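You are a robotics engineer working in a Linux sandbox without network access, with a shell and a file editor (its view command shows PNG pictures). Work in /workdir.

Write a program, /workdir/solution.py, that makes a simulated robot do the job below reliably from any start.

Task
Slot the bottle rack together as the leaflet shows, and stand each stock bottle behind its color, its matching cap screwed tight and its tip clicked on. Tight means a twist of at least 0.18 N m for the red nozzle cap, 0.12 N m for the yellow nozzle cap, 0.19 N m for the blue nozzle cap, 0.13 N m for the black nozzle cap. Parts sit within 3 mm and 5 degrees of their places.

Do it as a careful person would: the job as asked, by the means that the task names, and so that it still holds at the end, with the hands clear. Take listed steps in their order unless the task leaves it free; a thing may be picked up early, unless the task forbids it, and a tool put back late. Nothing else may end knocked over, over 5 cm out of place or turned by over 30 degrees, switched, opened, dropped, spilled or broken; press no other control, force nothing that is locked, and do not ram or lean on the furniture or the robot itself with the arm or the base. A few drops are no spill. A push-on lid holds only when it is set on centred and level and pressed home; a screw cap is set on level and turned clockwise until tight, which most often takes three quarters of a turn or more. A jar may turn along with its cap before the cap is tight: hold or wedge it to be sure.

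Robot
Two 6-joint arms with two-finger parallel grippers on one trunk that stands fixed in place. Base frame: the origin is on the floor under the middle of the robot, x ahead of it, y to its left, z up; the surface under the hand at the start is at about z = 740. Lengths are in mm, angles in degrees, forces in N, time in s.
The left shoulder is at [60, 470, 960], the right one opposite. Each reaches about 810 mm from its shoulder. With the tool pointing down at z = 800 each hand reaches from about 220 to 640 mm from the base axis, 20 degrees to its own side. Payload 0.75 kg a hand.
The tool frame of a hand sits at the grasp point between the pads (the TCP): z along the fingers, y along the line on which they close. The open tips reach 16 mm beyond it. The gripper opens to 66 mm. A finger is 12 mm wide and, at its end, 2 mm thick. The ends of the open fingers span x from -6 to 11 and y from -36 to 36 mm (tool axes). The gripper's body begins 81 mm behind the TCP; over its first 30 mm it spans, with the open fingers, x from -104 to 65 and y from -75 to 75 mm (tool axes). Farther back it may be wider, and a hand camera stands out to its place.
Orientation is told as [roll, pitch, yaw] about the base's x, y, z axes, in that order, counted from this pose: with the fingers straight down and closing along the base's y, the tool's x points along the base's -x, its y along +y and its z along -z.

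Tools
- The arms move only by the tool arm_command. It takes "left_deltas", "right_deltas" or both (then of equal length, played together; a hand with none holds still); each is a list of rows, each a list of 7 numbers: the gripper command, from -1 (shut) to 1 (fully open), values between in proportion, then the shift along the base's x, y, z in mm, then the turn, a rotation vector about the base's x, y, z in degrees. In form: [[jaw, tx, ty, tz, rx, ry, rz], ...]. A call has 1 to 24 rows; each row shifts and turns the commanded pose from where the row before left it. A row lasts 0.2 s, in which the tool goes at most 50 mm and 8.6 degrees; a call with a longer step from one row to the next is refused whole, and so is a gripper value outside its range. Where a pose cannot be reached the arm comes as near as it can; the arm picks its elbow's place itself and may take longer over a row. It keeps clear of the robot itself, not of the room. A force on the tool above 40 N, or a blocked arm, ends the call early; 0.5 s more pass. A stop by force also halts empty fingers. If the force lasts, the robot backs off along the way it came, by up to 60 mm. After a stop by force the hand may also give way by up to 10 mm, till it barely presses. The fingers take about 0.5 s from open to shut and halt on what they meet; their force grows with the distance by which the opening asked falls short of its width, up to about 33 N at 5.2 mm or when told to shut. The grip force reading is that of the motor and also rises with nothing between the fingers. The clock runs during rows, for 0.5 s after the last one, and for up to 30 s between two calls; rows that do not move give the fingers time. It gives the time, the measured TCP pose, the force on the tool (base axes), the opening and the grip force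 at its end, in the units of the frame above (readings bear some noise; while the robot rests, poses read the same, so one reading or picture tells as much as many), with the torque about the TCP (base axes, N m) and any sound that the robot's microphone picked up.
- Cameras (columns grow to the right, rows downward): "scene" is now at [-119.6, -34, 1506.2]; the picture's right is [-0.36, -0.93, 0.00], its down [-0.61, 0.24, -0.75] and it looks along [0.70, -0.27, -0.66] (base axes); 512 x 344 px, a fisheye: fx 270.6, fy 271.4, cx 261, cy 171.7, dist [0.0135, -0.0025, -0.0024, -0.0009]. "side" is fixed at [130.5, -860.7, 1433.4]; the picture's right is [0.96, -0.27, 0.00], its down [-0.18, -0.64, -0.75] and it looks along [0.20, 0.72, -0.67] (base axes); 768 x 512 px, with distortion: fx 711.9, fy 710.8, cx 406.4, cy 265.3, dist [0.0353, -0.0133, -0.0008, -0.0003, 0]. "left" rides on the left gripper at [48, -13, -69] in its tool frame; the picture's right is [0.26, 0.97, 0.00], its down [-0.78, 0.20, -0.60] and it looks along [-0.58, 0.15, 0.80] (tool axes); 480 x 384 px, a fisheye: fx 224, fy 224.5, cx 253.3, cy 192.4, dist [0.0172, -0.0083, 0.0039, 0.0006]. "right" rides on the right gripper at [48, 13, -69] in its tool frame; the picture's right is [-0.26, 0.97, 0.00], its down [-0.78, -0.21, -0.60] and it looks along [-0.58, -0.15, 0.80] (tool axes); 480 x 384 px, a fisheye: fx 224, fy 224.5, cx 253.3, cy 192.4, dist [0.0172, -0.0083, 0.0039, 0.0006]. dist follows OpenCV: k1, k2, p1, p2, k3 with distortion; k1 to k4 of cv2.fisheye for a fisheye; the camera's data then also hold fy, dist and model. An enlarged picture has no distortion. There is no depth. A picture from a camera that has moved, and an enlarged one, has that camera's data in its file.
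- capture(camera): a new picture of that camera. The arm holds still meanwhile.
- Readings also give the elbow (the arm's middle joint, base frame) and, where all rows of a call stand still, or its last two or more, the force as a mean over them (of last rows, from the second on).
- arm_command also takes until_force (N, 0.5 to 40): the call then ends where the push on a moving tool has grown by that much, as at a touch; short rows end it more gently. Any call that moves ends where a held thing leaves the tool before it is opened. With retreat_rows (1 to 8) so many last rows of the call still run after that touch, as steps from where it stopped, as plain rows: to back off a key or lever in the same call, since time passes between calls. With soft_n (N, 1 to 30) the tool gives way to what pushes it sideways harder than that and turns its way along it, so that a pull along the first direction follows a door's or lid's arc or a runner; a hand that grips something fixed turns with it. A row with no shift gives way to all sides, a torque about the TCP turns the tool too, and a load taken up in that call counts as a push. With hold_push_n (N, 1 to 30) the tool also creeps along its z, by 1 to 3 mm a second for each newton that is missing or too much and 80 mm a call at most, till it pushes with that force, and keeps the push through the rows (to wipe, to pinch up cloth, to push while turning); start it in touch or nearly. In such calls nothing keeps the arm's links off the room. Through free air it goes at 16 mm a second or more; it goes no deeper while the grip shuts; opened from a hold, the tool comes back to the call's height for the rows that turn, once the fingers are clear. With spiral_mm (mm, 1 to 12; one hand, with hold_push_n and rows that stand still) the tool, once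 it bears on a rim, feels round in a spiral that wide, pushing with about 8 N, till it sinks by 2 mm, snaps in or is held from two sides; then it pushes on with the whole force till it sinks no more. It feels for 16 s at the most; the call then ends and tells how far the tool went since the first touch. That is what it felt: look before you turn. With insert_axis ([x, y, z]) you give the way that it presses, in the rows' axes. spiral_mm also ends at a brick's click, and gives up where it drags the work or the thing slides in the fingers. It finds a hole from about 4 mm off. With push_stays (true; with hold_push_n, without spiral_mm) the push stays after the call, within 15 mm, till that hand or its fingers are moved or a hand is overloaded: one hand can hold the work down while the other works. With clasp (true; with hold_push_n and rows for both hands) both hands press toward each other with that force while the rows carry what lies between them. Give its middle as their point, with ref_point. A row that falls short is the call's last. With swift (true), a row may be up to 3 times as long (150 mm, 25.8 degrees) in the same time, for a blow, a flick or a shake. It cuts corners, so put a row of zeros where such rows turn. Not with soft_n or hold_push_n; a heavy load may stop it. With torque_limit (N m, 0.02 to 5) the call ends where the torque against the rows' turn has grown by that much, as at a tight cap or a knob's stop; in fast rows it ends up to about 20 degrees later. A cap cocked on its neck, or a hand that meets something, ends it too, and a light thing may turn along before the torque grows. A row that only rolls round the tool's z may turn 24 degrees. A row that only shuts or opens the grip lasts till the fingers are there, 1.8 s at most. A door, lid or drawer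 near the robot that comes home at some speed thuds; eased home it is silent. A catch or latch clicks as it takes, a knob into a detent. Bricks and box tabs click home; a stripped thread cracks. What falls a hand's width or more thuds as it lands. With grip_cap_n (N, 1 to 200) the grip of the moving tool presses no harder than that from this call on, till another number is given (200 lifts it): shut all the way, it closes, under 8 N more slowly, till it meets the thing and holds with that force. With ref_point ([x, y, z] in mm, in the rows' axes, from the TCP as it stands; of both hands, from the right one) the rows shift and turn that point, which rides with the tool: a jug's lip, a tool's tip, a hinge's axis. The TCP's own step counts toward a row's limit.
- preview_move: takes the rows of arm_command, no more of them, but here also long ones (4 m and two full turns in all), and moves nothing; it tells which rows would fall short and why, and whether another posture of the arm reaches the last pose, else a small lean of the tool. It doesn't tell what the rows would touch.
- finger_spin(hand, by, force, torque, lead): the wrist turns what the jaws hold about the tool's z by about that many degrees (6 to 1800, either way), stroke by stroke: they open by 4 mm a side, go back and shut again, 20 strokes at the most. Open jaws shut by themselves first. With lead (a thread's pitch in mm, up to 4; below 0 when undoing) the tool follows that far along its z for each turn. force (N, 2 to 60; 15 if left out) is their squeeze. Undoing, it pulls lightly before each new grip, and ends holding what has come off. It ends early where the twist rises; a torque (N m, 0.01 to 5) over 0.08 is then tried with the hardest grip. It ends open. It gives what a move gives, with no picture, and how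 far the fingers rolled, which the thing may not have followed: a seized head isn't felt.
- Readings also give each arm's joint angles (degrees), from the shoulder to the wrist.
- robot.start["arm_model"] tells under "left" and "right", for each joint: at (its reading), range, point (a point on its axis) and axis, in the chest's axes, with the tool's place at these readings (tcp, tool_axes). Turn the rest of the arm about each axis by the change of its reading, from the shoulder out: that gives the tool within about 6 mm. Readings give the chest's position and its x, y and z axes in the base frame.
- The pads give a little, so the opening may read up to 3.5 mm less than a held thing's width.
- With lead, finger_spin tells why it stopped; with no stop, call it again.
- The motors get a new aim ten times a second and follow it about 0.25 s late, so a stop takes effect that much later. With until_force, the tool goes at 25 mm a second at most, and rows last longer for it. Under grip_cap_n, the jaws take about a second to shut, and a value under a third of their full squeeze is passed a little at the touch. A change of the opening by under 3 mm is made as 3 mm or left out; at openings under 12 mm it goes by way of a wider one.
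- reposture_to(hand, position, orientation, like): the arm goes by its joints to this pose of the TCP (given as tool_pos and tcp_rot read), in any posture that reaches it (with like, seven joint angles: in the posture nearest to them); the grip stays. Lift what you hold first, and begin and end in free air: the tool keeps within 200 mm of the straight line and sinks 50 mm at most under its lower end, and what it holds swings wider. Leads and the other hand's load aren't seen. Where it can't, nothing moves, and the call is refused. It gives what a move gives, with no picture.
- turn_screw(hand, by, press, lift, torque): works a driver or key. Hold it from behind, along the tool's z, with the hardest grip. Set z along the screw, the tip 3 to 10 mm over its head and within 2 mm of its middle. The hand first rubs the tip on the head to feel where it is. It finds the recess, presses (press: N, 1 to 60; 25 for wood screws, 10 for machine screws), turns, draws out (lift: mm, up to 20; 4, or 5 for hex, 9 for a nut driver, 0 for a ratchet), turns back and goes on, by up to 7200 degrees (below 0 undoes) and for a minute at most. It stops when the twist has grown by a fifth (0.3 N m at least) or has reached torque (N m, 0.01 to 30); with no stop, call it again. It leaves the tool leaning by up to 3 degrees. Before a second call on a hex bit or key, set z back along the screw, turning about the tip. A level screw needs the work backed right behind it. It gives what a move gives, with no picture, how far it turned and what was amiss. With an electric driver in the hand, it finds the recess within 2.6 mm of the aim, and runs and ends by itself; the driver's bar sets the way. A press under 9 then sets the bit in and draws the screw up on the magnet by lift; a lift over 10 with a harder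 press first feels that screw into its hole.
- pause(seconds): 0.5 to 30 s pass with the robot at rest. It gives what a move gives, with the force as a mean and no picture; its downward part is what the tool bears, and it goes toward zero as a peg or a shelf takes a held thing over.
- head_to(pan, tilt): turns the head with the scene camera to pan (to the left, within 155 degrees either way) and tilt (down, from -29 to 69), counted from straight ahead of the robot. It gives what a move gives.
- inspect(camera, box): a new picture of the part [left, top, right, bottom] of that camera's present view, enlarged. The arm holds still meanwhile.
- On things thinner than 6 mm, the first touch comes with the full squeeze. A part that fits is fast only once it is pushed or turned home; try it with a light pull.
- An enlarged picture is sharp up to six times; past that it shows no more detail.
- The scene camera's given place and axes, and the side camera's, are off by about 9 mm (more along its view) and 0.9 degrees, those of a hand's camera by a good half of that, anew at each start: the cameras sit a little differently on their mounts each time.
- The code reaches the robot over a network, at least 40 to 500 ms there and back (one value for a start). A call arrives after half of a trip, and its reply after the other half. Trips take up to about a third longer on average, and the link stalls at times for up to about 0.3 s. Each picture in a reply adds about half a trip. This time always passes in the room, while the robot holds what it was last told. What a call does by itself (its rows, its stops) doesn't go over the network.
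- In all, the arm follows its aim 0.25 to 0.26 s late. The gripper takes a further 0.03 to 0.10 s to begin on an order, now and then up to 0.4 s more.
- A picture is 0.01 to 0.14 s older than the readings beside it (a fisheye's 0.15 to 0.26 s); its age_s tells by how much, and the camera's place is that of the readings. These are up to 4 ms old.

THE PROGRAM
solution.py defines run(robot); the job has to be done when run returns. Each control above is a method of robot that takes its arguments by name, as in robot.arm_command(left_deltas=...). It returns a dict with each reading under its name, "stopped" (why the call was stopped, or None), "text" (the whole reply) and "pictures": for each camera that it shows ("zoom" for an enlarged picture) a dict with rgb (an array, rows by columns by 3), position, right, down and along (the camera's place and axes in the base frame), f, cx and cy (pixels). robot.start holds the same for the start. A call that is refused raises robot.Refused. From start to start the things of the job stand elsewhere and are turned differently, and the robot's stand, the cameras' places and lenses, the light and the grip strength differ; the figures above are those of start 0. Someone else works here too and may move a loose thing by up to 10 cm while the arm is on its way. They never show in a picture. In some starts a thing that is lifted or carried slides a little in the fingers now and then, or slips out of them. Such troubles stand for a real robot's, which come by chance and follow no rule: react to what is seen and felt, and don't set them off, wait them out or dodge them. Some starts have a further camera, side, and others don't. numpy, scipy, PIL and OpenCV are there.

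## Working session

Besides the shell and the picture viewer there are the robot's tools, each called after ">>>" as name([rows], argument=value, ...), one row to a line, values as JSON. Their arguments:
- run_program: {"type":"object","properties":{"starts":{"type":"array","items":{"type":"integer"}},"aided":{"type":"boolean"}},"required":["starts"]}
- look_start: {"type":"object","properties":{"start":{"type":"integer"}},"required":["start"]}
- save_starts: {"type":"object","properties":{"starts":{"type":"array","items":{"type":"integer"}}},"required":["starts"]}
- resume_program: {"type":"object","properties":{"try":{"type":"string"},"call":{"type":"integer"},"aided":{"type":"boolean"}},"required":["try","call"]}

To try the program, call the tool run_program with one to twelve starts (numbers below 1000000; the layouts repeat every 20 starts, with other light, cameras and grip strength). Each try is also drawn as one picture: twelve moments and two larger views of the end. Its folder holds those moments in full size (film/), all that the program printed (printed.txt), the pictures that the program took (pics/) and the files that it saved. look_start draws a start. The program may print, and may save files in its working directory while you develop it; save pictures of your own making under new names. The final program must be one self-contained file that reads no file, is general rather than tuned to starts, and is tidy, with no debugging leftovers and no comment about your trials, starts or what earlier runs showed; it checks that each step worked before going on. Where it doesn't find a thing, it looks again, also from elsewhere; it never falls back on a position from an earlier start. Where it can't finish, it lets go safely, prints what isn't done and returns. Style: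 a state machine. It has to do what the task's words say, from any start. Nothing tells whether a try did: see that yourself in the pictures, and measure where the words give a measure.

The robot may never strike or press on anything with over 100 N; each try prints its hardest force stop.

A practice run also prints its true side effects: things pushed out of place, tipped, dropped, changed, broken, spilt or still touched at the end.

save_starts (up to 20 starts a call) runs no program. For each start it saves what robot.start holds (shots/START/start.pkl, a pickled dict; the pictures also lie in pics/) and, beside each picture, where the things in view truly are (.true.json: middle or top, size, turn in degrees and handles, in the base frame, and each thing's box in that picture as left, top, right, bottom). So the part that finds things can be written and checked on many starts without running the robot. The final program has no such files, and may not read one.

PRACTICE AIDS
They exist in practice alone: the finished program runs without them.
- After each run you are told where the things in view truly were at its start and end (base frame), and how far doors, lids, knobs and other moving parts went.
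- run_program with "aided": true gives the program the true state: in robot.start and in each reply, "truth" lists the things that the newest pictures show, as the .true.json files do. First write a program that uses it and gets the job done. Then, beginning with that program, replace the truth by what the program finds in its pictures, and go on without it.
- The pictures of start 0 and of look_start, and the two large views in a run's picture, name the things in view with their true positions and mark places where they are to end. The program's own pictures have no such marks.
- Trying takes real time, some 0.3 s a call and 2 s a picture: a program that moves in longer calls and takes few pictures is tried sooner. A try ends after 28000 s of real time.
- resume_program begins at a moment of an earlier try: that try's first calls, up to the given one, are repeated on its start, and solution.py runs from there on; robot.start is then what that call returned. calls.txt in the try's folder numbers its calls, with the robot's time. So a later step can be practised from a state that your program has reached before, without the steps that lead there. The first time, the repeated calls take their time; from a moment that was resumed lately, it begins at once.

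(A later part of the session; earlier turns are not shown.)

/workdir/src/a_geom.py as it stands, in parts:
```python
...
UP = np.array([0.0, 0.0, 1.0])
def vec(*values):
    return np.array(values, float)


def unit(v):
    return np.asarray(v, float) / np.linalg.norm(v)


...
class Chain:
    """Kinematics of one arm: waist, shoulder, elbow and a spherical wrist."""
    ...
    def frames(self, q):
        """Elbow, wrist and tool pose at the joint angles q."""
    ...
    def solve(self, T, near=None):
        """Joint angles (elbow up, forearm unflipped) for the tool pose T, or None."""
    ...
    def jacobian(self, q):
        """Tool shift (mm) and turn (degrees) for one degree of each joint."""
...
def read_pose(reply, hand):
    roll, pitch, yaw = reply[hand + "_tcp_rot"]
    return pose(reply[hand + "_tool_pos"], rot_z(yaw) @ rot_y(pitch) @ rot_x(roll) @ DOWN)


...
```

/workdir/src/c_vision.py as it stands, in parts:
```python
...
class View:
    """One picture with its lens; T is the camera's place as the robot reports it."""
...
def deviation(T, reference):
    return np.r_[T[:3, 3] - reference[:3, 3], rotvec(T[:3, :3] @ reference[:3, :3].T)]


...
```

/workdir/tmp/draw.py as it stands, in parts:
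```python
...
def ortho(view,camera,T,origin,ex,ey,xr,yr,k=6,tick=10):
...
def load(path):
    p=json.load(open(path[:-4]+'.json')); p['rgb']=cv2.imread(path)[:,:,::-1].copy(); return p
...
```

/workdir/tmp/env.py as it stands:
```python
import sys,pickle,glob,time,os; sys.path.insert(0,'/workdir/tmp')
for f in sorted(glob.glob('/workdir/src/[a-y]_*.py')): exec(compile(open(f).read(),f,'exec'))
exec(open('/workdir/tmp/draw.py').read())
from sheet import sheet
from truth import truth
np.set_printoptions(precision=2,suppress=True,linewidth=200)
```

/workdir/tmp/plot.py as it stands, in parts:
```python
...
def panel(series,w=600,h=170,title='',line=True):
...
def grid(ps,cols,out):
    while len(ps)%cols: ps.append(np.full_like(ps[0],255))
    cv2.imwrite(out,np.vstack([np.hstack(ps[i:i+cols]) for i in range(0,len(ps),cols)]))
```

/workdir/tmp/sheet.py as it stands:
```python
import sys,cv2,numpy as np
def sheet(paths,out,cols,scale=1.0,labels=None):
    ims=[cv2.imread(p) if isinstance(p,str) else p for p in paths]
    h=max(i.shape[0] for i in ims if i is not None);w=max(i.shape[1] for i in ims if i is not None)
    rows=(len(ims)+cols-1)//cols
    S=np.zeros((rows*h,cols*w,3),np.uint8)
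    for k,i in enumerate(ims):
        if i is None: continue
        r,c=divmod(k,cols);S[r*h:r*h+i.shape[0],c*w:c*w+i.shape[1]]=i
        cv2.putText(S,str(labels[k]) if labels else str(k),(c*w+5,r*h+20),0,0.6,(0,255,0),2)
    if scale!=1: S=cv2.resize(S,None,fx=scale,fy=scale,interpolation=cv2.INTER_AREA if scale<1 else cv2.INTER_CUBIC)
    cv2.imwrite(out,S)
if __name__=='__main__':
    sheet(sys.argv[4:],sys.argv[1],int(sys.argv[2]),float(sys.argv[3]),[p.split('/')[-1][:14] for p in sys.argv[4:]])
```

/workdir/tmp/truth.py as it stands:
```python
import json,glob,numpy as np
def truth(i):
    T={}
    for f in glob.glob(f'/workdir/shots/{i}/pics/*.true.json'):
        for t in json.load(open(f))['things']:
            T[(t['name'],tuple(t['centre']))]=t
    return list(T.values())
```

```bash
cd /workdir && cat > tmp/k3.py <<'E'
exec(open('/workdir/tmp/env.py').read())
D=pickle.load(open('tmp/k1.pkl','rb')); S=pickle.load(open('shots/0/start.pkl','rb'))
CH={h:Chain(S['arm_model'][h],vec(0,0,960)) for h in ('left','right')}
def sk(v): return np.array([[0,-v[2],v[1]],[v[2],0,-v[0]],[-v[1],v[0],0]])
def cols(ch,q,T,cmd,which):
    J=ch.jacobian(q); out=[];pr=[];nm=[]; R=T[:3,:3]; el,wr,_=ch.frames(q)
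    def add(c,p,n): out.append(c); pr.append(p); nm.append(n)
    if 'off' in which:
        for j in range(6): add(J[:,j],3,'o%d'%j)
    if 'world' in which:
        for k in range(3): add(np.r_[np.eye(3)[k],0,0,0],2,'w%d'%k)
        add(np.r_[np.radians(np.cross(UP,T[:3,3]-ch.base)),UP],.4,'wyaw')
    if 'tool' in which:
        for k in range(3): add(np.r_[R[:,k],0,0,0],1,'t%d'%k)
        for k in range(3): add(np.r_[np.radians(np.cross(R[:,k],-R@vec(48,0,-69))),R[:,k]],.3,'tr%d'%k)
    if 'sag' in which:
        for j in (1,2,4): add(J[:,j]*(-J[2,j]/np.radians(1)/500),2,'s%d'%j)
    if 'tilt' in which:
        for k in range(2): add(np.r_[np.radians(np.cross(np.eye(3)[k],T[:3,3]-ch.shoulder)),np.eye(3)[k]],1,'b%d'%k)
    if 'lag' in which:
        dq=ch.solve(cmd,q)-q
        for j in range(6): add(J[:,j]*dq[j],1,'l%d'%j)
    if 'gain' in which:
        for j in range(6): add(J[:,j]*(q[j]-50)/100,2,'g%d'%j)
    return np.array(out).T,np.array(pr),nm
for which in (['world','tool'],['off','world','tool'],['off','world','tool','sag'],['off','world','tool','tilt'],['off','world','tool','lag'],['off','world','tool','gain'],['off','world','tool','sag','lag','tilt','gain']):
    print(which)
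    for (st,h),rows in D.items():
        ch=CH[h]; A=[];b=[];raw=[]; ch.base=vec(*[t for t in truth(st) if 'base' in t['name']][0]['centre'])
        for tag,q,T,Tt,cov,ag,cmd in rows:
            if ag<.86: continue
            C,pr,nm=cols(ch,q,T,cmd,which); e=deviation(Tt,T); W=np.diag(1/vec(.4,.4,.4,.15,.15,.15))
            A.append(W@C); b.append(W@e); raw.append((C,e))
        A=np.vstack(A+[np.diag(1/pr)]); b=np.concatenate(b+[0*pr]); x=np.linalg.lstsq(A,b,rcond=None)[0]
        res=np.array([e-C@x for C,e in raw]); print(st,h[0],len(raw),res.std(0),' '.join('%s=%.1f'%a for a in zip(nm,x) if a[0][0] not in 'wt'))
E
python tmp/k3.py
```

```text
['world', 'tool']
13 l 22 [0.49 0.34 0.76 0.17 0.21 0.16] 
13 r 13 [1.06 1.33 1.17 0.96 0.85 0.69] 
3 l 21 [1.11 0.97 0.74 0.35 0.67 0.45] 
3 r 21 [0.58 0.72 0.92 0.53 0.41 0.22] 
0 l 23 [1.23 0.86 1.39 0.51 0.74 0.46] 
0 r 20 [1.09 0.79 1.14 0.45 0.35 0.28] 
['off', 'world', 'tool']
13 l 22 [0.38 0.3  0.61 0.15 0.15 0.07] o0=0.2 o1=0.2 o2=-0.0 o3=-0.3 o4=-0.7 o5=-2.1
13 r 13 [0.56 0.54 0.64 0.21 0.15 0.1 ] o0=-1.1 o1=-0.0 o2=-0.1 o3=3.2 o4=0.0 o5=1.1
3 l 21 [0.44 0.47 0.44 0.14 0.1  0.12] o0=0.6 o1=-0.1 o2=0.2 o3=-2.1 o4=0.4 o5=-2.0
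3 r 21 [0.56 0.45 0.41 0.21 0.18 0.08] o0=-0.3 o1=0.1 o2=0.1 o3=1.3 o4=-1.2 o5=1.4
0 l 23 [0.51 0.37 0.55 0.19 0.15 0.07] o0=0.5 o1=0.2 o2=0.3 o3=-2.1 o4=-0.4 o5=-1.8
0 r 20 [0.54 0.52 0.69 0.21 0.23 0.11] o0=0.7 o1=0.2 o2=-0.4 o3=-0.8 o4=-0.8 o5=-0.3
['off', 'world', 'tool', 'sag']
13 l 22 [0.38 0.27 0.58 0.15 0.14 0.07] o0=0.2 o1=1.1 o2=-0.1 o3=-0.3 o4=-0.7 o5=-2.1 s1=-0.6 s2=-0.2 s4=1.1
13 r 13 [0.52 0.5  0.57 0.22 0.13 0.1 ] o0=-1.1 o1=-0.9 o2=-0.6 o3=3.2 o4=-0.1 o5=0.9 s1=0.6 s2=1.2 s4=-1.3
3 l 21 [0.44 0.47 0.42 0.14 0.1  0.12] o0=0.6 o1=-0.1 o2=-0.0 o3=-2.1 o4=0.4 o5=-2.0 s1=0.1 s2=0.3 s4=0.4
3 r 21 [0.57 0.44 0.35 0.21 0.18 0.07] o0=-0.3 o1=0.3 o2=0.3 o3=1.3 o4=-1.1 o5=1.4 s1=-0.2 s2=-0.5 s4=0.6
0 l 23 [0.51 0.37 0.55 0.2  0.15 0.06] o0=0.5 o1=0.3 o2=0.1 o3=-2.1 o4=-0.4 o5=-1.8 s1=-0.0 s2=0.2 s4=0.0
0 r 20 [0.52 0.48 0.64 0.18 0.21 0.12] o0=0.7 o1=1.7 o2=-0.5 o3=-0.8 o4=-1.1 o5=-0.4 s1=-1.0 s2=-0.2 s4=0.9
['off', 'world', 'tool', 'tilt']
13 l 22 [0.33 0.27 0.42 0.15 0.14 0.05] o0=0.2 o1=1.0 o2=-0.1 o3=0.1 o4=-0.8 o5=-2.0 b0=-0.2 b1=-0.7
13 r 13 [0.39 0.45 0.43 0.22 0.13 0.12] o0=-1.1 o1=0.2 o2=0.4 o3=2.6 o4=0.0 o5=0.9 b0=1.0 b1=0.2
3 l 21 [0.35 0.45 0.29 0.14 0.1  0.11] o0=0.6 o1=-0.3 o2=0.3 o3=-1.8 o4=0.3 o5=-2.0 b0=0.4 b1=-0.2
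3 r 21 [0.55 0.44 0.36 0.21 0.18 0.08] o0=-0.3 o1=0.2 o2=0.1 o3=1.2 o4=-1.1 o5=1.4 b0=0.3 b1=0.0
0 l 23 [0.42 0.34 0.47 0.19 0.15 0.07] o0=0.5 o1=0.2 o2=0.3 o3=-1.8 o4=-0.3 o5=-1.7 b0=0.2 b1=-0.3
0 r 20 [0.51 0.54 0.51 0.22 0.22 0.1 ] o0=0.7 o1=0.0 o2=-0.3 o3=-1.1 o4=-1.1 o5=-0.3 b0=0.1 b1=0.4
['off', 'world', 'tool', 'lag']
13 l 22 [0.37 0.29 0.58 0.15 0.15 0.07] o0=0.2 o1=0.4 o2=-0.0 o3=-0.3 o4=-0.7 o5=-2.1 l0=-0.0 l1=0.0 l2=0.1 l3=0.1 l4=0.1 l5=0.1
13 r 13 [0.53 0.57 0.53 0.19 0.11 0.08] o0=-1.1 o1=-0.1 o2=0.1 o3=3.2 o4=-0.0 o5=0.9 l0=-0.0 l1=0.1 l2=-0.0 l3=0.3 l4=0.1 l5=0.1
3 l 21 [0.42 0.46 0.42 0.14 0.1  0.09] o0=0.6 o1=-0.1 o2=0.2 o3=-2.1 o4=0.4 o5=-2.1 l0=0.0 l1=-0.0 l2=-0.0 l3=-0.1 l4=-0.1 l5=-0.2
3 r 21 [0.54 0.44 0.34 0.21 0.18 0.08] o0=-0.4 o1=0.0 o2=0.1 o3=1.3 o4=-1.1 o5=1.4 l0=0.0 l1=0.0 l2=-0.1 l3=-0.0 l4=-0.1 l5=-0.1
0 l 23 [0.5  0.37 0.54 0.2  0.15 0.06] o0=0.5 o1=0.3 o2=0.2 o3=-2.1 o4=-0.4 o5=-1.8 l0=-0.0 l1=-0.0 l2=0.0 l3=-0.0 l4=0.1 l5=0.1
0 r 20 [0.5  0.53 0.57 0.21 0.21 0.13] o0=0.7 o1=0.3 o2=-0.5 o3=-0.8 o4=-0.8 o5=-0.4 l0=-0.1 l1=0.1 l2=0.0 l3=-0.1 l4=-0.1 l5=0.1
['off', 'world', 'tool', 'gain']
13 l 22 [0.37 0.32 0.56 0.15 0.14 0.07] o0=0.2 o1=0.2 o2=0.2 o3=-0.2 o4=-0.7 o5=-2.1 g0=0.1 g1=-0.9 g2=-0.7 g3=0.2 g4=-0.6 g5=-0.0
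13 r 13 [0.52 0.54 0.51 0.21 0.12 0.1 ] o0=-1.2 o1=-0.9 o2=1.3 o3=3.5 o4=-0.3 o5=0.9 g0=0.4 g1=-0.9 g2=-1.3 g3=0.4 g4=-0.5 g5=-0.1
3 l 21 [0.42 0.45 0.44 0.14 0.1  0.12] o0=0.6 o1=-0.3 o2=0.4 o3=-2.2 o4=0.4 o5=-2.1 g0=0.5 g1=-0.3 g2=-0.3 g3=-0.0 g4=-0.4 g5=-0.0
3 r 21 [0.58 0.42 0.39 0.21 0.18 0.08] o0=-0.4 o1=-0.4 o2=0.7 o3=1.2 o4=-1.1 o5=1.3 g0=0.3 g1=-0.3 g2=-0.5 g3=-0.2 g4=-0.4 g5=0.0
0 l 23 [0.45 0.36 0.5  0.19 0.15 0.06] o0=0.5 o1=0.7 o2=-0.0 o3=-2.0 o4=-0.6 o5=-1.8 g0=-0.9 g1=-0.3 g2=0.0 g3=0.3 g4=0.2 g5=0.1
0 r 20 [0.52 0.48 0.65 0.18 0.21 0.12] o0=0.7 o1=0.4 o2=-0.5 o3=-0.9 o4=-1.0 o5=-0.3 g0=-0.3 g1=-0.8 g2=-0.5 g3=-0.2 g4=-0.5 g5=0.1
['off', 'world', 'tool', 'sag', 'lag', 'tilt', 'gain']
13 l 22 [0.32 0.29 0.33 0.15 0.14 0.05] o0=0.2 o1=1.0 o2=0.4 o3=-0.0 o4=-0.8 o5=-2.0 s1=-0.0 s2=-0.5 s4=-0.0 b0=-0.2 b1=-0.7 l0=0.0 l1=0.0 l2=0.1 l3=0.0 l4=0.0 l5=0.0 g0=0.1 g1=-0.4 g2=-0.3 g3=-0.1 g4=-0.3 g5=0.0
13 r 13 [0.38 0.4  0.36 0.21 0.12 0.1 ] o0=-1.1 o1=-0.1 o2=0.5 o3=2.6 o4=-0.0 o5=0.8 s1=-0.1 s2=0.6 s4=-0.9 b0=0.7 b1=0.2 l0=0.0 l1=0.0 l2=0.1 l3=0.2 l4=0.0 l5=0.1 g0=0.1 g1=-0.1 g2=-0.6 g3=-0.2 g4=-0.3 g5=-0.1
3 l 21 [0.29 0.44 0.21 0.13 0.09 0.09] o0=0.5 o1=-0.9 o2=0.7 o3=-1.7 o4=0.4 o5=-2.0 s1=0.2 s2=0.0 s4=-1.4 b0=0.4 b1=-0.2 l0=-0.0 l1=-0.0 l2=-0.1 l3=-0.1 l4=-0.1 l5=-0.2 g0=0.9 g1=-0.4 g2=-0.4 g3=0.2 g4=-0.9 g5=-0.0
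3 r 21 [0.54 0.42 0.25 0.2  0.18 0.07] o0=-0.4 o1=0.8 o2=0.4 o3=1.0 o4=-1.0 o5=1.5 s1=-0.6 s2=0.4 s4=-0.8 b0=0.5 b1=-0.1 l0=0.0 l1=0.0 l2=-0.0 l3=0.0 l4=-0.1 l5=-0.2 g0=0.3 g1=-0.0 g2=-0.6 g3=-0.5 g4=-0.7 g5=0.0
0 l 23 [0.38 0.32 0.38 0.19 0.14 0.06] o0=0.5 o1=-0.9 o2=0.3 o3=-1.6 o4=-0.4 o5=-1.6 s1=0.6 s2=-0.3 s4=-0.4 b0=0.8 b1=0.1 l0=-0.0 l1=-0.0 l2=0.0 l3=-0.0 l4=0.1 l5=0.0 g0=-0.7 g1=-0.5 g2=0.0 g3=0.5 g4=0.0 g5=0.1
0 r 20 [0.43 0.5  0.34 0.18 0.19 0.11] o0=0.7 o1=1.5 o2=-0.5 o3=-0.9 o4=-1.2 o5=-0.3 s1=-1.2 s2=-0.1 s4=0.2 b0=-0.1 b1=0.5 l0=-0.1 l1=0.0 l2=0.0 l3=0.0 l4=0.0 l5=-0.0 g0=-0.4 g1=-0.4 g2=-0.5 g3=0.2 g4=-0.5 g5=0.1
```

```bash
cd /workdir && cat exp/e1.py && cat > tmp/j1.py <<'E'
exec(open('/workdir/tmp/env.py').read())
from plot import *
D=pickle.load(open('runs/005_start6/e1.pkl','rb')); S=pickle.load(open('shots/6/start.pkl','rb'))
log=D[0]; ch=Chain(S['arm_model']['left'],vec(0,0,960))
QC=np.array([ch.solve(c) for c,r in log]); Q=np.array([ch.solve(read_pose(r,'left')) for c,r in log])
ps=[]
for j in range(6): ps+=[panel([QC[:,j]-Q[:,j]],w=760,h=150,title='lag %d'%j),panel([np.clip(np.diff(QC[:,j],prepend=QC[0,j]),-1,1),np.clip(np.diff(Q[:,j],prepend=Q[0,j]),-1,1)],w=760,h=150,title='dq %d'%j)]
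grid(ps,2,'tmp/s1.png'); print(log[5][1]); print(ch.limits)
E
python tmp/j1.py
```

```text
def run(robot):
    L=H0(robot,'left'); R=H0(robot,'right'); shots=[]
    def shot(h, tag, boxes=()):
        p=robot.capture(camera=h.name)['pictures'][h.name]
        shots.append((tag,h.name,p,dict(h.r,pictures=None)))
        for b in boxes:
            shots.append((tag+'z',h.name,robot.inspect(camera=h.name,box=b)['pictures']['zoom'],dict(h.r,pictures=None)))
    rng=np.random.default_rng(0)
    R.repost(pose((330,-300,950),tool_rotation(0)))
    L.repost(pose((372,200,900),tool_rotation(-20)))
    q0=L.chain.solve(L.cmd); c=q0.copy()
    for i in range(40):
        c=q0+rng.uniform(-1,1,6)*(1.5 if i%2 else 0.8)
        L.path([L.chain.forward(c)]*(1 if i<20 else 4))
    # views of the base
    for tag,p,yaw,lean in [('b1',(372,121,900),0,0),('b2',(372,121,860),-90,0),('b3',(380,150,850),-45,0),('b4',(372,200,850),-100,20),('b5',(400,180,850),-170,-15),('b6',(340,180,830),-9,0)]:
        L.go(pose(p,tool_rotation(yaw,lean)),still=1); shot(L,tag,[[140,60,380,240]])
    L.go(pose((372,300,900),tool_rotation(0,0)))
    for tag,p,yaw,lean in [('d1',(372,349,860),0,0),('d2',(372,330,850),60,0),('d3',(450,470,860),80,10),('d4',(450,528,860),0,0)]:
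        L.go(pose(p,tool_rotation(yaw,lean)),still=1); shot(L,tag,[[140,60,380,240]])
    L.go(pose((372,300,950),tool_rotation(0,0)))
    for tag,p,yaw,lean in [('c1',(394,-135,900),0,0),('c2',(394,-135,830),0,0),('c3',(314,-135,800),0,0),('c4',(300,-135,900),0,30),('c5',(472,-115,900),30,0)]:
        R.go(pose(p,tool_rotation(yaw,lean)),still=1); shot(R,tag,[[140,60,380,240]])
    R.go(pose((330,-300,950),tool_rotation(0,0)))
    pickle.dump((L.log,R.log,shots),open('e1.pkl','wb'))
{'stopped': None, 'clock': 7.7, 'left_tool_pos': [366.7, 203.8, 891.9], 'left_tcp_rot': [0.2, 1.8, -19.3], 'left_force': [3.7, -2.9, 1.8], 'left_ft_torque': [0.1, 0.0, 0.04], 'left_opening': 65.9, 'left_grip_force': 0.0, 'left_joint angles': [40.7, 17.2, 0.0, 100.0, 0.5, 64.6, 21.1], 'left_elbow': [170.1, 374.9, 1228.9], "left joints allow a turn about the tool's z of": [190.0, -150.0]}
[[-175.  175.]
 [-104.   70.]
 [   2.  178.]
 [-175.  175.]
 [-105.  126.]
 [-175.  175.]]
```

View /workdir/tmp/s1.png

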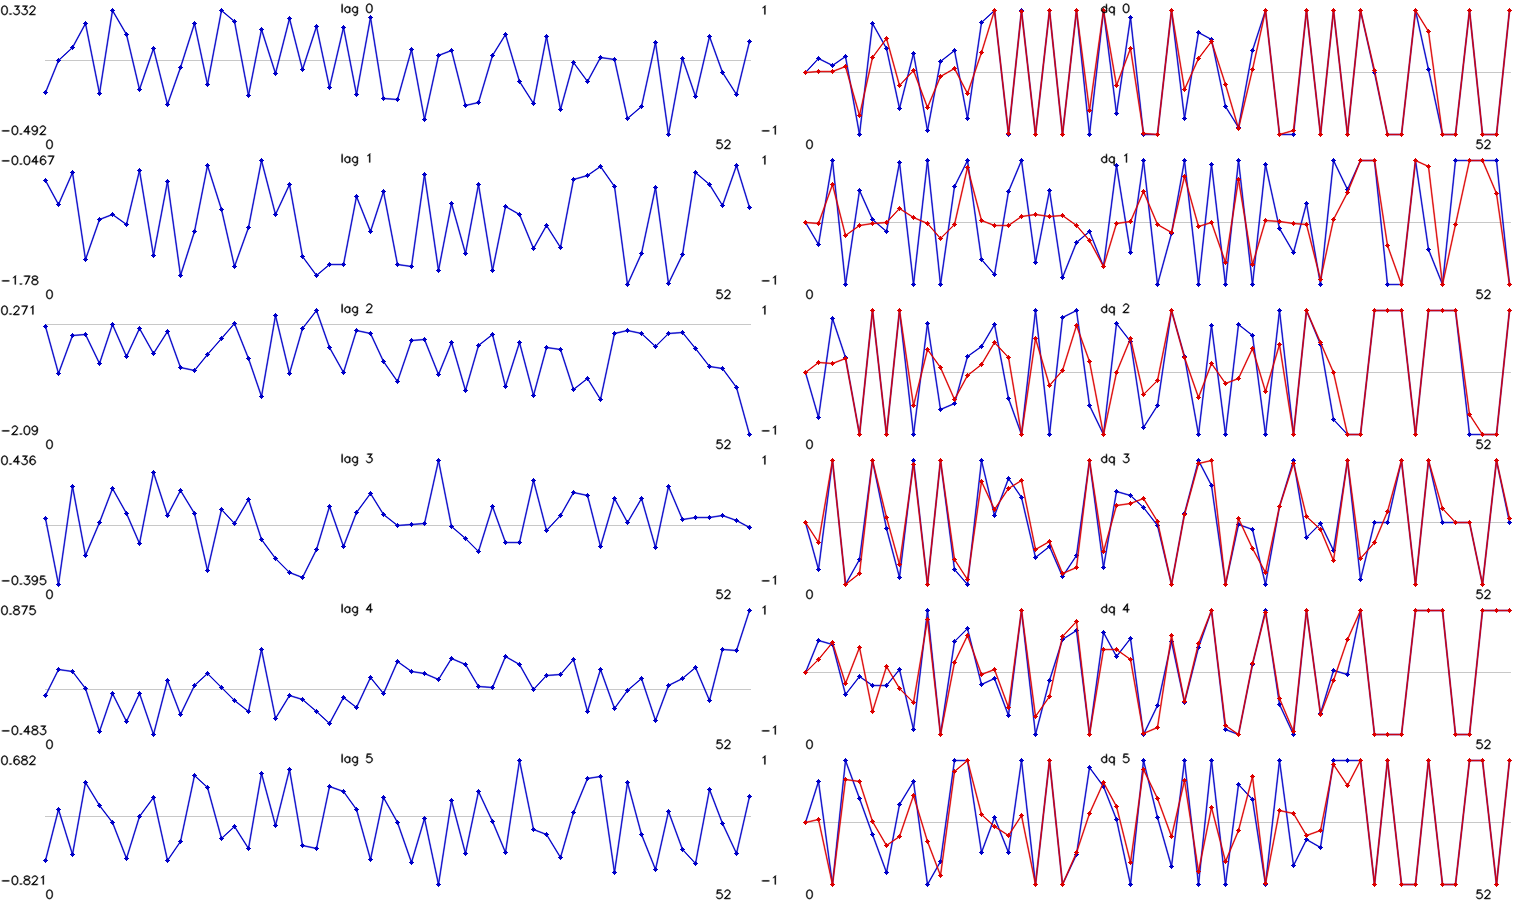

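```bash
cd /workdir && cat >> tmp/j1.py <<'E'
TAU=[]
for (c,r),q in zip(log,Q):
    J=ch.jacobian(q); J=np.r_[J[:3]/1000/np.radians(1),J[3:]]
    TAU.append(J.T@np.r_[r['left_force'],r['left_ft_torque']])
TAU=np.array(TAU); ps=[]
for j in range(6):
    ps.append(panel([((QC-Q)[:41,j],TAU[:41,j]),((QC-Q)[41:,j],TAU[41:,j])],w=500,h=300,title='tau vs lag %d'%j,line=False)); print(j,np.polyfit((QC-Q)[:41,j],TAU[:41,j],1))
grid(ps,3,'tmp/s1.png')
E
python tmp/j1.py | tail -6; cat exp/e2.py; cat runs/006_start6/printed.txt | head -40
```

```text
0 [-0.72  0.03]
1 [-1.05 -0.75]
2 [-2.93 -1.77]
3 [-0.23  0.03]
4 [-0.17 -0.22]
5 [-0.22 -0.01]
def run(robot):
    L=H0(robot,'left')
    L.repost(pose((372,200,900),tool_rotation(-20)))
    q0=L.chain.solve(L.cmd)
    for i in range(3): L.path([L.cmd])
    for j in [5,4,2,1,0,3]:
        for a in [.25,.5,.75,1,1.25,1.5,1.25,1,.75,.5,.25,0,-.25,-.5,-.75,-1,-.5,0]:
            c=q0.copy(); c[j]+=a
            L.path([L.chain.forward(c)])
    pickle.dump(L.log,open('e2.pkl','wb'))
```

View /workdir/tmp/s1.png

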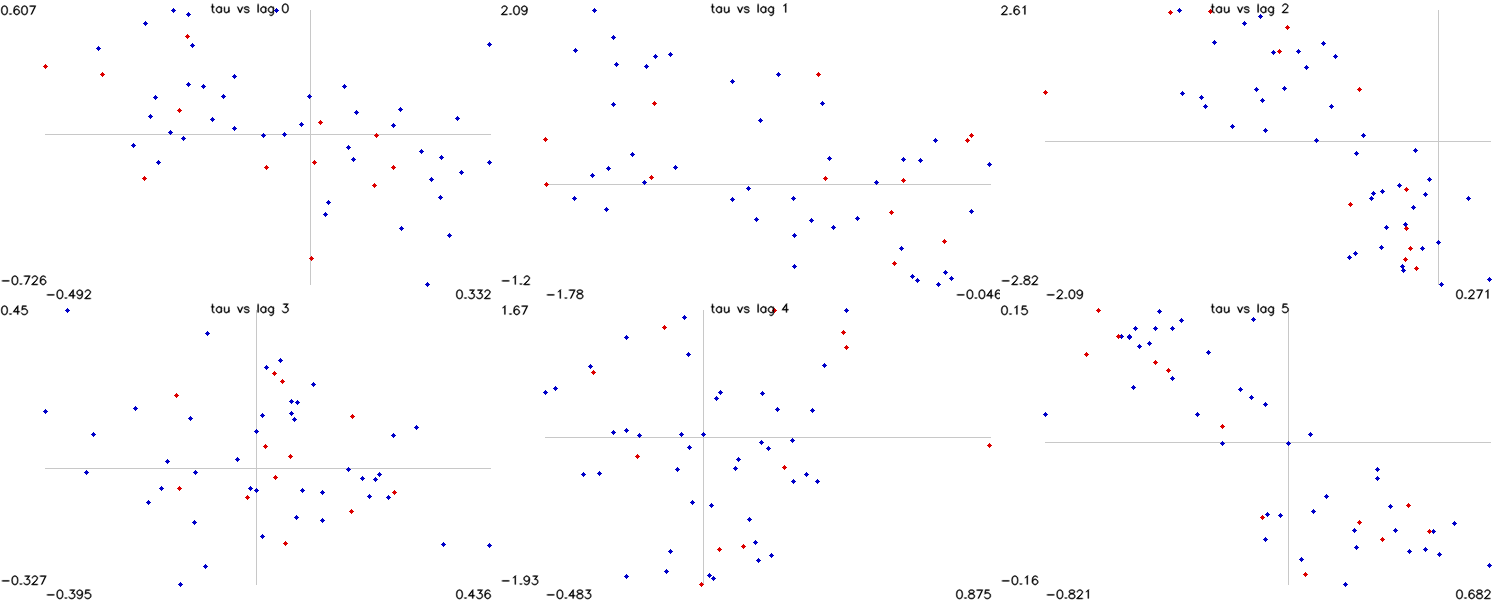

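```bash
cd /workdir && sed -i "s/^for which in .*/for which in (['off','world','tool','tilt'],['off','world','tilt'],['off','world','tool','tilt','len']):/; s/if a\[0\]\[0\] not in 'wt'//" tmp/k3.py && python - <<'E'
s=open('/workdir/tmp/k3.py').read()
s=s.replace("    if 'lag' in which:","    if 'len' in which:\n        add(np.r_[unit(el-ch.shoulder),0,0,0],2,'L1'); add(np.r_[unit(wr-el),0,0,0],2,'L2')\n    if 'lag' in which:")
open('/workdir/tmp/k3.py','w').write(s)
E
python tmp/k3.py
```

```text
['off', 'world', 'tool', 'tilt']
13 l 22 [0.33 0.27 0.42 0.15 0.14 0.05] o0=0.2 o1=1.0 o2=-0.1 o3=0.1 o4=-0.8 o5=-2.0 w0=-1.6 w1=1.6 w2=2.0 wyaw=0.2 t0=-0.3 t1=-0.0 t2=-0.1 tr0=-0.1 tr1=-0.1 tr2=0.0 b0=-0.2 b1=-0.7
13 r 13 [0.39 0.45 0.43 0.22 0.13 0.12] o0=-1.1 o1=0.2 o2=0.4 o3=2.6 o4=0.0 o5=0.9 w0=-0.1 w1=-0.3 w2=-0.1 wyaw=0.0 t0=0.1 t1=0.4 t2=-1.1 tr0=0.0 tr1=-0.2 tr2=-0.0 b0=1.0 b1=0.2
3 l 21 [0.35 0.45 0.29 0.14 0.1  0.11] o0=0.6 o1=-0.3 o2=0.3 o3=-1.8 o4=0.3 o5=-2.0 w0=2.1 w1=-1.0 w2=-0.1 wyaw=-0.5 t0=0.1 t1=-0.1 t2=0.1 tr0=-0.2 tr1=-0.2 tr2=0.0 b0=0.4 b1=-0.2
3 r 21 [0.55 0.44 0.36 0.21 0.18 0.08] o0=-0.3 o1=0.2 o2=0.1 o3=1.2 o4=-1.1 o5=1.4 w0=-2.4 w1=-1.1 w2=2.3 wyaw=-0.6 t0=-0.3 t1=0.6 t2=-0.7 tr0=0.1 tr1=0.1 tr2=-0.0 b0=0.3 b1=0.0
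0 l 23 [0.42 0.34 0.47 0.19 0.15 0.07] o0=0.5 o1=0.2 o2=0.3 o3=-1.8 o4=-0.3 o5=-1.7 w0=-0.0 w1=-1.8 w2=1.3 wyaw=0.4 t0=0.0 t1=-0.7 t2=-0.6 tr0=-0.3 tr1=-0.1 tr2=0.1 b0=0.2 b1=-0.3
0 r 20 [0.51 0.54 0.51 0.22 0.22 0.1 ] o0=0.7 o1=0.0 o2=-0.3 o3=-1.1 o4=-1.1 o5=-0.3 w0=-0.6 w1=-1.4 w2=0.8 wyaw=0.1 t0=0.7 t1=0.8 t2=-0.7 tr0=0.3 tr1=-0.6 tr2=-0.1 b0=0.1 b1=0.4
['off', 'world', 'tilt']
13 l 22 [0.41 0.36 0.46 0.16 0.16 0.05] o0=0.2 o1=0.4 o2=-0.1 o3=-0.1 o4=-0.8 o5=-1.9 w0=-1.6 w1=1.7 w2=2.5 wyaw=0.2 b0=0.3 b1=-0.3
13 r 13 [0.5  0.53 0.43 0.24 0.18 0.11] o0=-1.1 o1=-0.5 o2=0.5 o3=2.7 o4=-0.1 o5=1.0 w0=-0.0 w1=-0.6 w2=1.4 wyaw=0.1 b0=0.2 b1=0.4
3 l 21 [0.35 0.45 0.3  0.18 0.17 0.12] o0=0.7 o1=-1.1 o2=0.3 o3=-1.9 o4=0.3 o5=-2.0 w0=2.2 w1=-1.0 w2=-0.2 wyaw=-0.5 b0=1.1 b1=0.3
3 r 21 [0.58 0.53 0.43 0.27 0.2  0.09] o0=-0.3 o1=0.3 o2=0.2 o3=1.2 o4=-1.2 o5=1.5 w0=-2.2 w1=-1.4 w2=3.2 wyaw=-0.5 b0=0.2 b1=-0.0
0 l 23 [0.42 0.45 0.49 0.35 0.19 0.09] o0=0.5 o1=-0.3 o2=0.4 o3=-1.9 o4=-0.4 o5=-1.6 w0=0.1 w1=-1.7 w2=1.1 wyaw=0.4 b0=0.5 b1=-0.2
0 r 20 [0.68 0.6  0.51 0.47 0.38 0.15] o0=0.8 o1=-1.6 o2=-0.1 o3=-1.2 o4=-1.3 o5=-0.0 w0=-0.3 w1=-2.0 w2=0.6 wyaw=0.4 b0=-1.0 b1=1.4
['off', 'world', 'tool', 'tilt', 'len']
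13 l 22 [0.34 0.28 0.4  0.15 0.14 0.05] o0=0.2 o1=0.9 o2=-0.1 o3=0.1 o4=-0.8 o5=-2.0 w0=-1.1 w1=0.8 w2=1.6 wyaw=0.2 t0=-0.4 t1=-0.0 t2=-0.4 tr0=-0.1 tr1=-0.1 tr2=0.0 b0=-0.2 b1=-0.6 L1=-0.4 L2=-0.6
13 r 13 [0.39 0.45 0.42 0.22 0.13 0.12] o0=-1.1 o1=0.1 o2=0.4 o3=2.6 o4=0.0 o5=0.9 w0=0.3 w1=0.3 w2=-0.7 wyaw=0.0 t0=0.0 t1=0.4 t2=-1.2 tr0=0.0 tr1=-0.2 tr2=-0.0 b0=0.9 b1=0.2 L1=0.1 L2=-0.7
3 l 21 [0.35 0.43 0.29 0.14 0.1  0.11] o0=0.6 o1=-0.2 o2=0.3 o3=-1.8 o4=0.3 o5=-2.0 w0=1.4 w1=0.3 w2=0.2 wyaw=-0.5 t0=0.2 t1=-0.1 t2=0.7 tr0=-0.2 tr1=-0.2 tr2=0.0 b0=0.3 b1=-0.2 L1=0.9 L2=0.9
3 r 21 [0.55 0.45 0.36 0.21 0.18 0.08] o0=-0.3 o1=0.2 o2=0.1 o3=1.2 o4=-1.1 o5=1.4 w0=-2.3 w1=-1.0 w2=2.0 wyaw=-0.6 t0=-0.3 t1=0.6 t2=-0.7 tr0=0.1 tr1=0.1 tr2=-0.0 b0=0.2 b1=0.0 L1=0.2 L2=-0.2
0 l 23 [0.41 0.33 0.47 0.19 0.15 0.07] o0=0.5 o1=0.2 o2=0.3 o3=-1.8 o4=-0.4 o5=-1.7 w0=0.5 w1=-2.6 w2=1.5 wyaw=0.4 t0=0.0 t1=-0.7 t2=-0.8 tr0=-0.3 tr1=-0.1 tr2=0.1 b0=0.2 b1=-0.3 L1=-0.5 L2=-0.4
0 r 20 [0.49 0.48 0.45 0.22 0.22 0.1 ] o0=0.7 o1=0.4 o2=-0.3 o3=-1.1 o4=-1.3 o5=-0.3 w0=-0.1 w1=-0.6 w2=2.9 wyaw=0.1 t0=0.7 t1=0.7 t2=-1.6 tr0=0.3 tr1=-0.6 tr2=-0.1 b0=0.2 b1=0.3 L1=-1.9 L2=0.0
```

```bash
cd /workdir && cat > tmp/o1.py <<'E'
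exec(open('/workdir/tmp/env.py').read())
ims=[]
for i in range(20):
    s=pickle.load(open(f'shots/{i}/start.pkl','rb')); v=View(s['pictures']['scene'])
    ims.append(ortho(v,v.T,np.eye(4),(0,0,740),(0,-1,0),(1,0,0),(-900,800),(100,1000),k=.22,tick=200))
    T=truth(i); b=[t for t in T if 'base' in t['name']][0]
    print(i,b['centre'],b['yaw'],s['head pan, tilt'],'side' in s['pictures'],[t['centre'][:2] for t in T if 'blue nozzle cap' in t['name'] or 'rail' in t['name']],s['left_tool_pos'],s['right_tool_pos'])
sheet(ims,'tmp/s1.png',4)
E
python tmp/o1.py
```

```text
0 [397.0, -34.0, 771.0] -54.0 [-21.3, 41.1] True [[409.0, 375.0], [317.0, -265.0]] [351.5, 22.9, 977.7] [342.4, -341.2, 1061.3]
1 [468.0, 47.0, 771.0] 89.0 [1.3, 43.4] True [[453.0, 477.0], [383.0, -166.0]] [338.9, 99.4, 997.8] [393.9, -208.1, 984.6]
2 [442.0, 159.0, 771.0] -20.0 [-2.7, 30.3] True [[498.0, 564.0], [416.0, -104.0]] [377.6, 178.0, 980.6] [275.0, -88.0, 1062.8]
3 [333.0, 15.0, 771.0] -142.0 [13.1, 46.1] True [[381.0, 473.0], [340.0, -223.0]] [389.1, 618.6, 964.5] [445.6, -331.1, 1005.0]
4 [518.0, 90.0, 771.0] 152.0 [25.4, 56.4] True [[578.0, 542.0], [488.0, -145.0]] [336.7, 107.2, 1004.6] [265.7, -114.6, 1067.9]
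5 [472.0, 172.0, 771.0] 50.0 [30.9, 41.9] True [[487.0, 568.0], [427.0, -65.0]] [374.7, 184.3, 1015.4] [330.6, -123.9, 987.4]
6 [372.0, 121.0, 771.0] 81.0 [5.1, 37.1] True [[451.0, 528.0], [395.0, -75.0]] [326.3, 136.1, 1047.5] [329.5, -126.3, 1009.0]
7 [393.0, 174.0, 771.0] 62.0 [30.9, 64.1] True [[443.0, 595.0], [372.0, -110.0]] [307.9, 175.0, 1072.7] [378.8, -173.5, 999.0]
8 [518.0, 30.0, 771.0] -115.0 [-1.9, 37.6] True [[468.0, 425.0], [440.0, -211.0]] [351.7, 21.1, 955.6] [365.5, -310.6, 1046.8]
9 [381.0, 169.0, 771.0] 145.0 [-1.3, 68.8] True [[388.0, 586.0], [330.0, -44.0]] [435.2, 315.9, 1009.1] [347.0, -54.6, 956.1]
10 [439.0, 71.0, 771.0] 65.0 [17.2, 32.8] True [[431.0, 537.0], [362.0, -154.0]] [280.7, 70.3, 1079.4] [319.2, -152.1, 1039.0]
11 [434.0, 42.0, 771.0] 132.0 [19.2, 65.2] True [[361.0, 494.0], [325.0, -177.0]] [286.8, 39.4, 1049.9] [373.9, -270.2, 1041.8]
12 [456.0, 69.0, 771.0] -118.0 [8.8, 60.6] True [[436.0, 495.0], [375.0, -125.0]] [334.6, 113.7, 982.8] [313.7, -163.6, 1058.6]
13 [344.0, -10.0, 771.0] 37.0 [-18.3, 55.7] True [[375.0, 411.0], [329.0, -202.0]] [349.1, 43.5, 955.9] [418.7, -413.1, 1086.3]
14 [371.0, 277.0, 771.0] 3.0 [3.4, 36.0] True [[412.0, 617.0], [324.0, -72.0]] [348.1, 231.5, 995.1] [283.8, -52.0, 1087.0]
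15 [339.0, 203.0, 771.0] 144.0 [24.8, 51.9] True [[359.0, 586.0], [337.0, -71.0]] [366.9, 199.7, 994.8] [276.8, -81.5, 1074.1]
16 [425.0, 158.0, 771.0] -141.0 [-3.4, 55.6] True [[421.0, 511.0], [373.0, -71.0]] [375.2, 183.5, 997.8] [328.3, -130.0, 1011.7]
17 [450.0, 40.0, 771.0] 83.0 [-13.4, 44.0] True [[491.0, 428.0], [434.0, -213.0]] [283.8, 58.0, 1086.5] [343.9, -238.6, 1055.2]
18 [470.0, 65.0, 771.0] 82.0 [3.9, 68.8] True [[451.0, 461.0], [386.0, -192.0]] [349.5, 44.8, 956.0] [363.6, -205.6, 1015.9]
19 [478.0, 159.0, 771.0] -73.0 [12.6, 30.8] True [[428.0, 566.0], [374.0, -106.0]] [369.1, 196.0, 985.6] [329.4, -126.4, 1017.4]
```

View /workdir/tmp/s1.png

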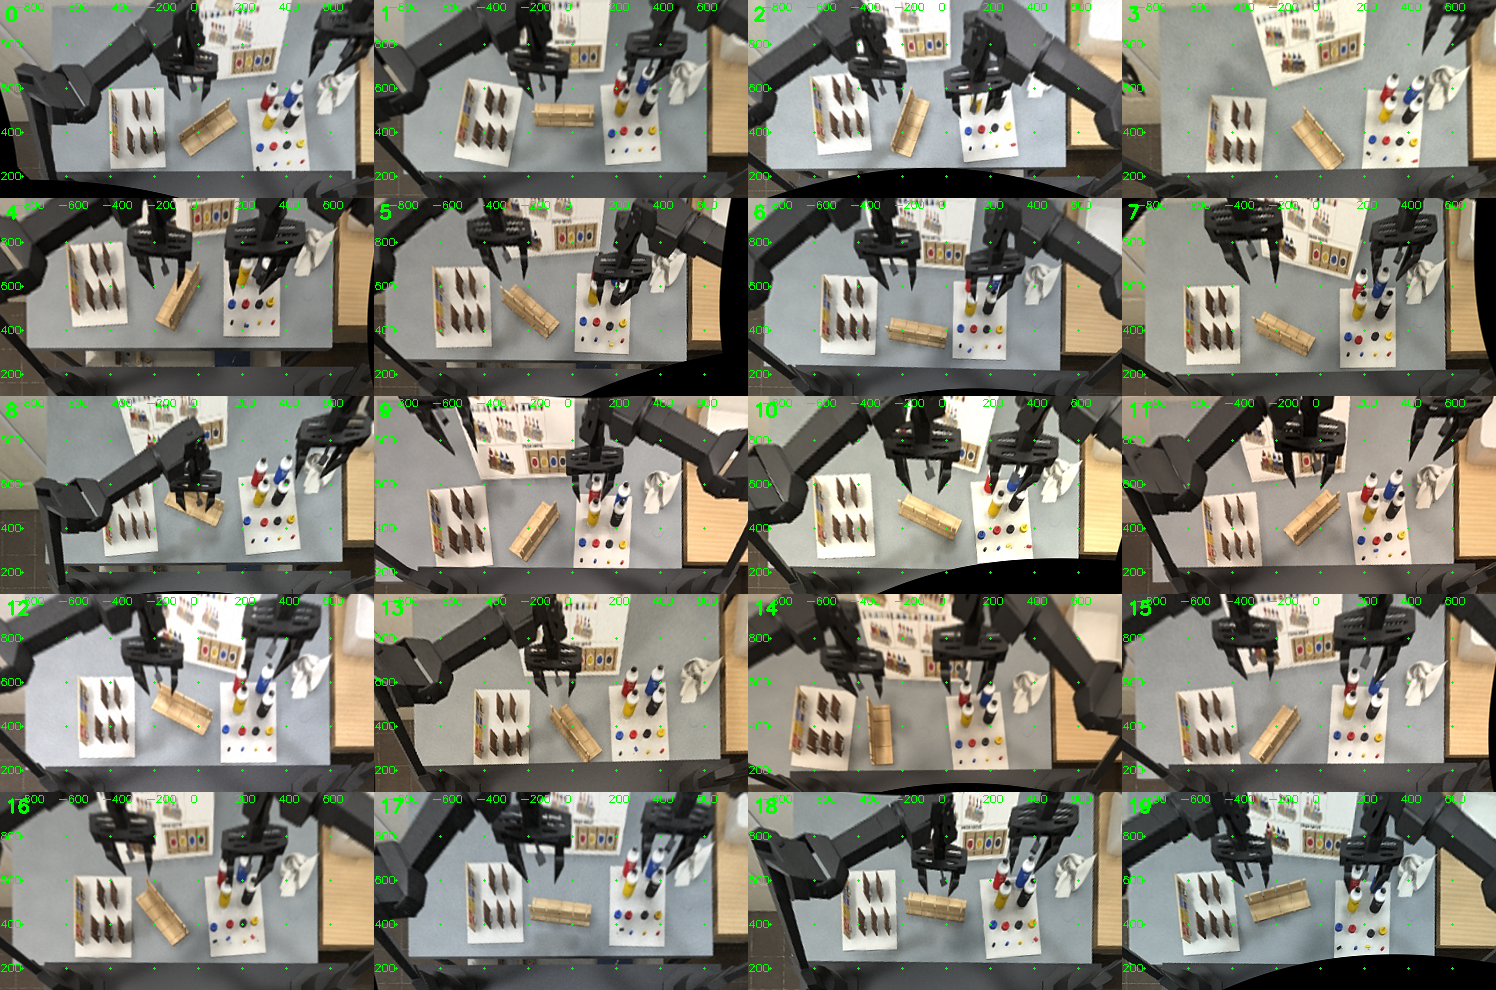

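```bash
cd /workdir && cat > tmp/j2.py <<'E'
exec(open('/workdir/tmp/env.py').read())
for st in (13,3,0):
    B,S,shots=pickle.load(open(f'runs/010_start{st}/e4.pkl','rb'))
    for h in ('left','right'):
        ch=Chain(S['arm_model'][h],vec(0,0,960)); prev=None; rows=[]
        for tag,hh,p,r,cmd in shots:
            if hh!=h: continue
            qc=ch.solve(cmd); q=ch.solve(read_pose(r,h))
            s=np.sign(qc-prev)*(abs(qc-prev)>1.5) if tag=='far' and prev is not None else (-np.ones(6)*int(tag[4:]) if tag!='far' else np.zeros(6))
            prev=qc; el,wr,T=ch.frames(q); rad=lambda p:np.hypot(*(p-ch.shoulder)[:2])
            rows.append((qc-q,s,[1,(rad(wr)-rad(el))/300,rad(el)/300,(rad(T[:3,3])-rad(wr))/200]))
        L=np.array([r[0] for r in rows]); Sg=np.array([r[1] for r in rows]); G=np.array([r[2] for r in rows]); out=''
        for j in range(6):
            m=Sg[:,j]!=0; A=np.c_[Sg[m,j],np.ones(m.sum())]; x=np.linalg.lstsq(A,L[m,j],rcond=None)[0]; out+=' | f%.2f s%.2f r%.2f'%(*x,(L[m,j]-A@x).std())
        print(st,h[0],out)
E
python tmp/j2.py; python - <<'E'
import pickle
S=pickle.load(open('/workdir/shots/0/start.pkl','rb')); print([k for k in S]); print(S['text'][:200]); print(S['arm_model'].keys(), S['arm_model']['left'].keys())
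E
```

```text
13 l  | f0.21 s0.07 r0.09 | f0.72 s-1.10 r0.17 | f0.38 s-0.71 r0.26 | f0.12 s-0.01 r0.23 | f0.13 s-0.04 r0.24 | f0.35 s0.06 r0.23
13 r  | f0.27 s-0.17 r0.12 | f0.69 s-0.95 r0.29 | f0.46 s-0.62 r0.25 | f0.13 s0.08 r0.23 | f0.11 s-0.22 r0.28 | f0.37 s-0.13 r0.24
3 l  | f0.24 s0.01 r0.10 | f0.70 s-1.14 r0.15 | f0.50 s-0.69 r0.28 | f0.02 s0.03 r0.20 | f0.15 s0.12 r0.22 | f0.30 s-0.13 r0.23
3 r  | f0.31 s0.17 r0.13 | f0.68 s-1.21 r0.23 | f0.38 s-0.36 r0.36 | f0.08 s-0.13 r0.25 | f0.12 s-0.28 r0.30 | f0.25 s0.32 r0.30
0 l  | f0.24 s-0.07 r0.09 | f0.74 s-1.03 r0.21 | f0.46 s-0.92 r0.39 | f0.17 s0.11 r0.15 | f0.15 s0.08 r0.28 | f0.27 s-0.07 r0.18
0 r  | f0.21 s0.04 r0.10 | f0.73 s-1.34 r0.27 | f0.44 s-0.44 r0.30 | f0.12 s0.06 r0.17 | f0.11 s-0.01 r0.26 | f0.43 s0.08 r0.14
['stopped', 'text', 'clock', 'left_tool_pos', 'left_tcp_rot', 'left_force', 'left_ft_torque', 'left_opening', 'left_grip_force', 'left_joint angles', 'left_elbow', 'right_tool_pos', 'right_tcp_rot', 'right_force', 'right_ft_torque', 'right_opening', 'right_grip_force', 'right_joint angles', 'right_elbow', 'chest position', 'chest axes', 'head pan, tilt', 'pictures', 'arm_model']
clock: 0.0
left_tool_pos: [351.5, 22.9, 977.7]
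left_tcp_rot: [1.1, 0.8, -0.2]
left_force: [-0.8, 0.5, 0.3]
left_ft_torque: [0.03, -0.03, -0.04]
left_opening: 65.9
left_grip_force: 0.1
left_joint angle
dict_keys(['left', 'right']) dict_keys(['at', 'range', 'point', 'axis', 'slides', 'tcp', 'tool_axes'])
```

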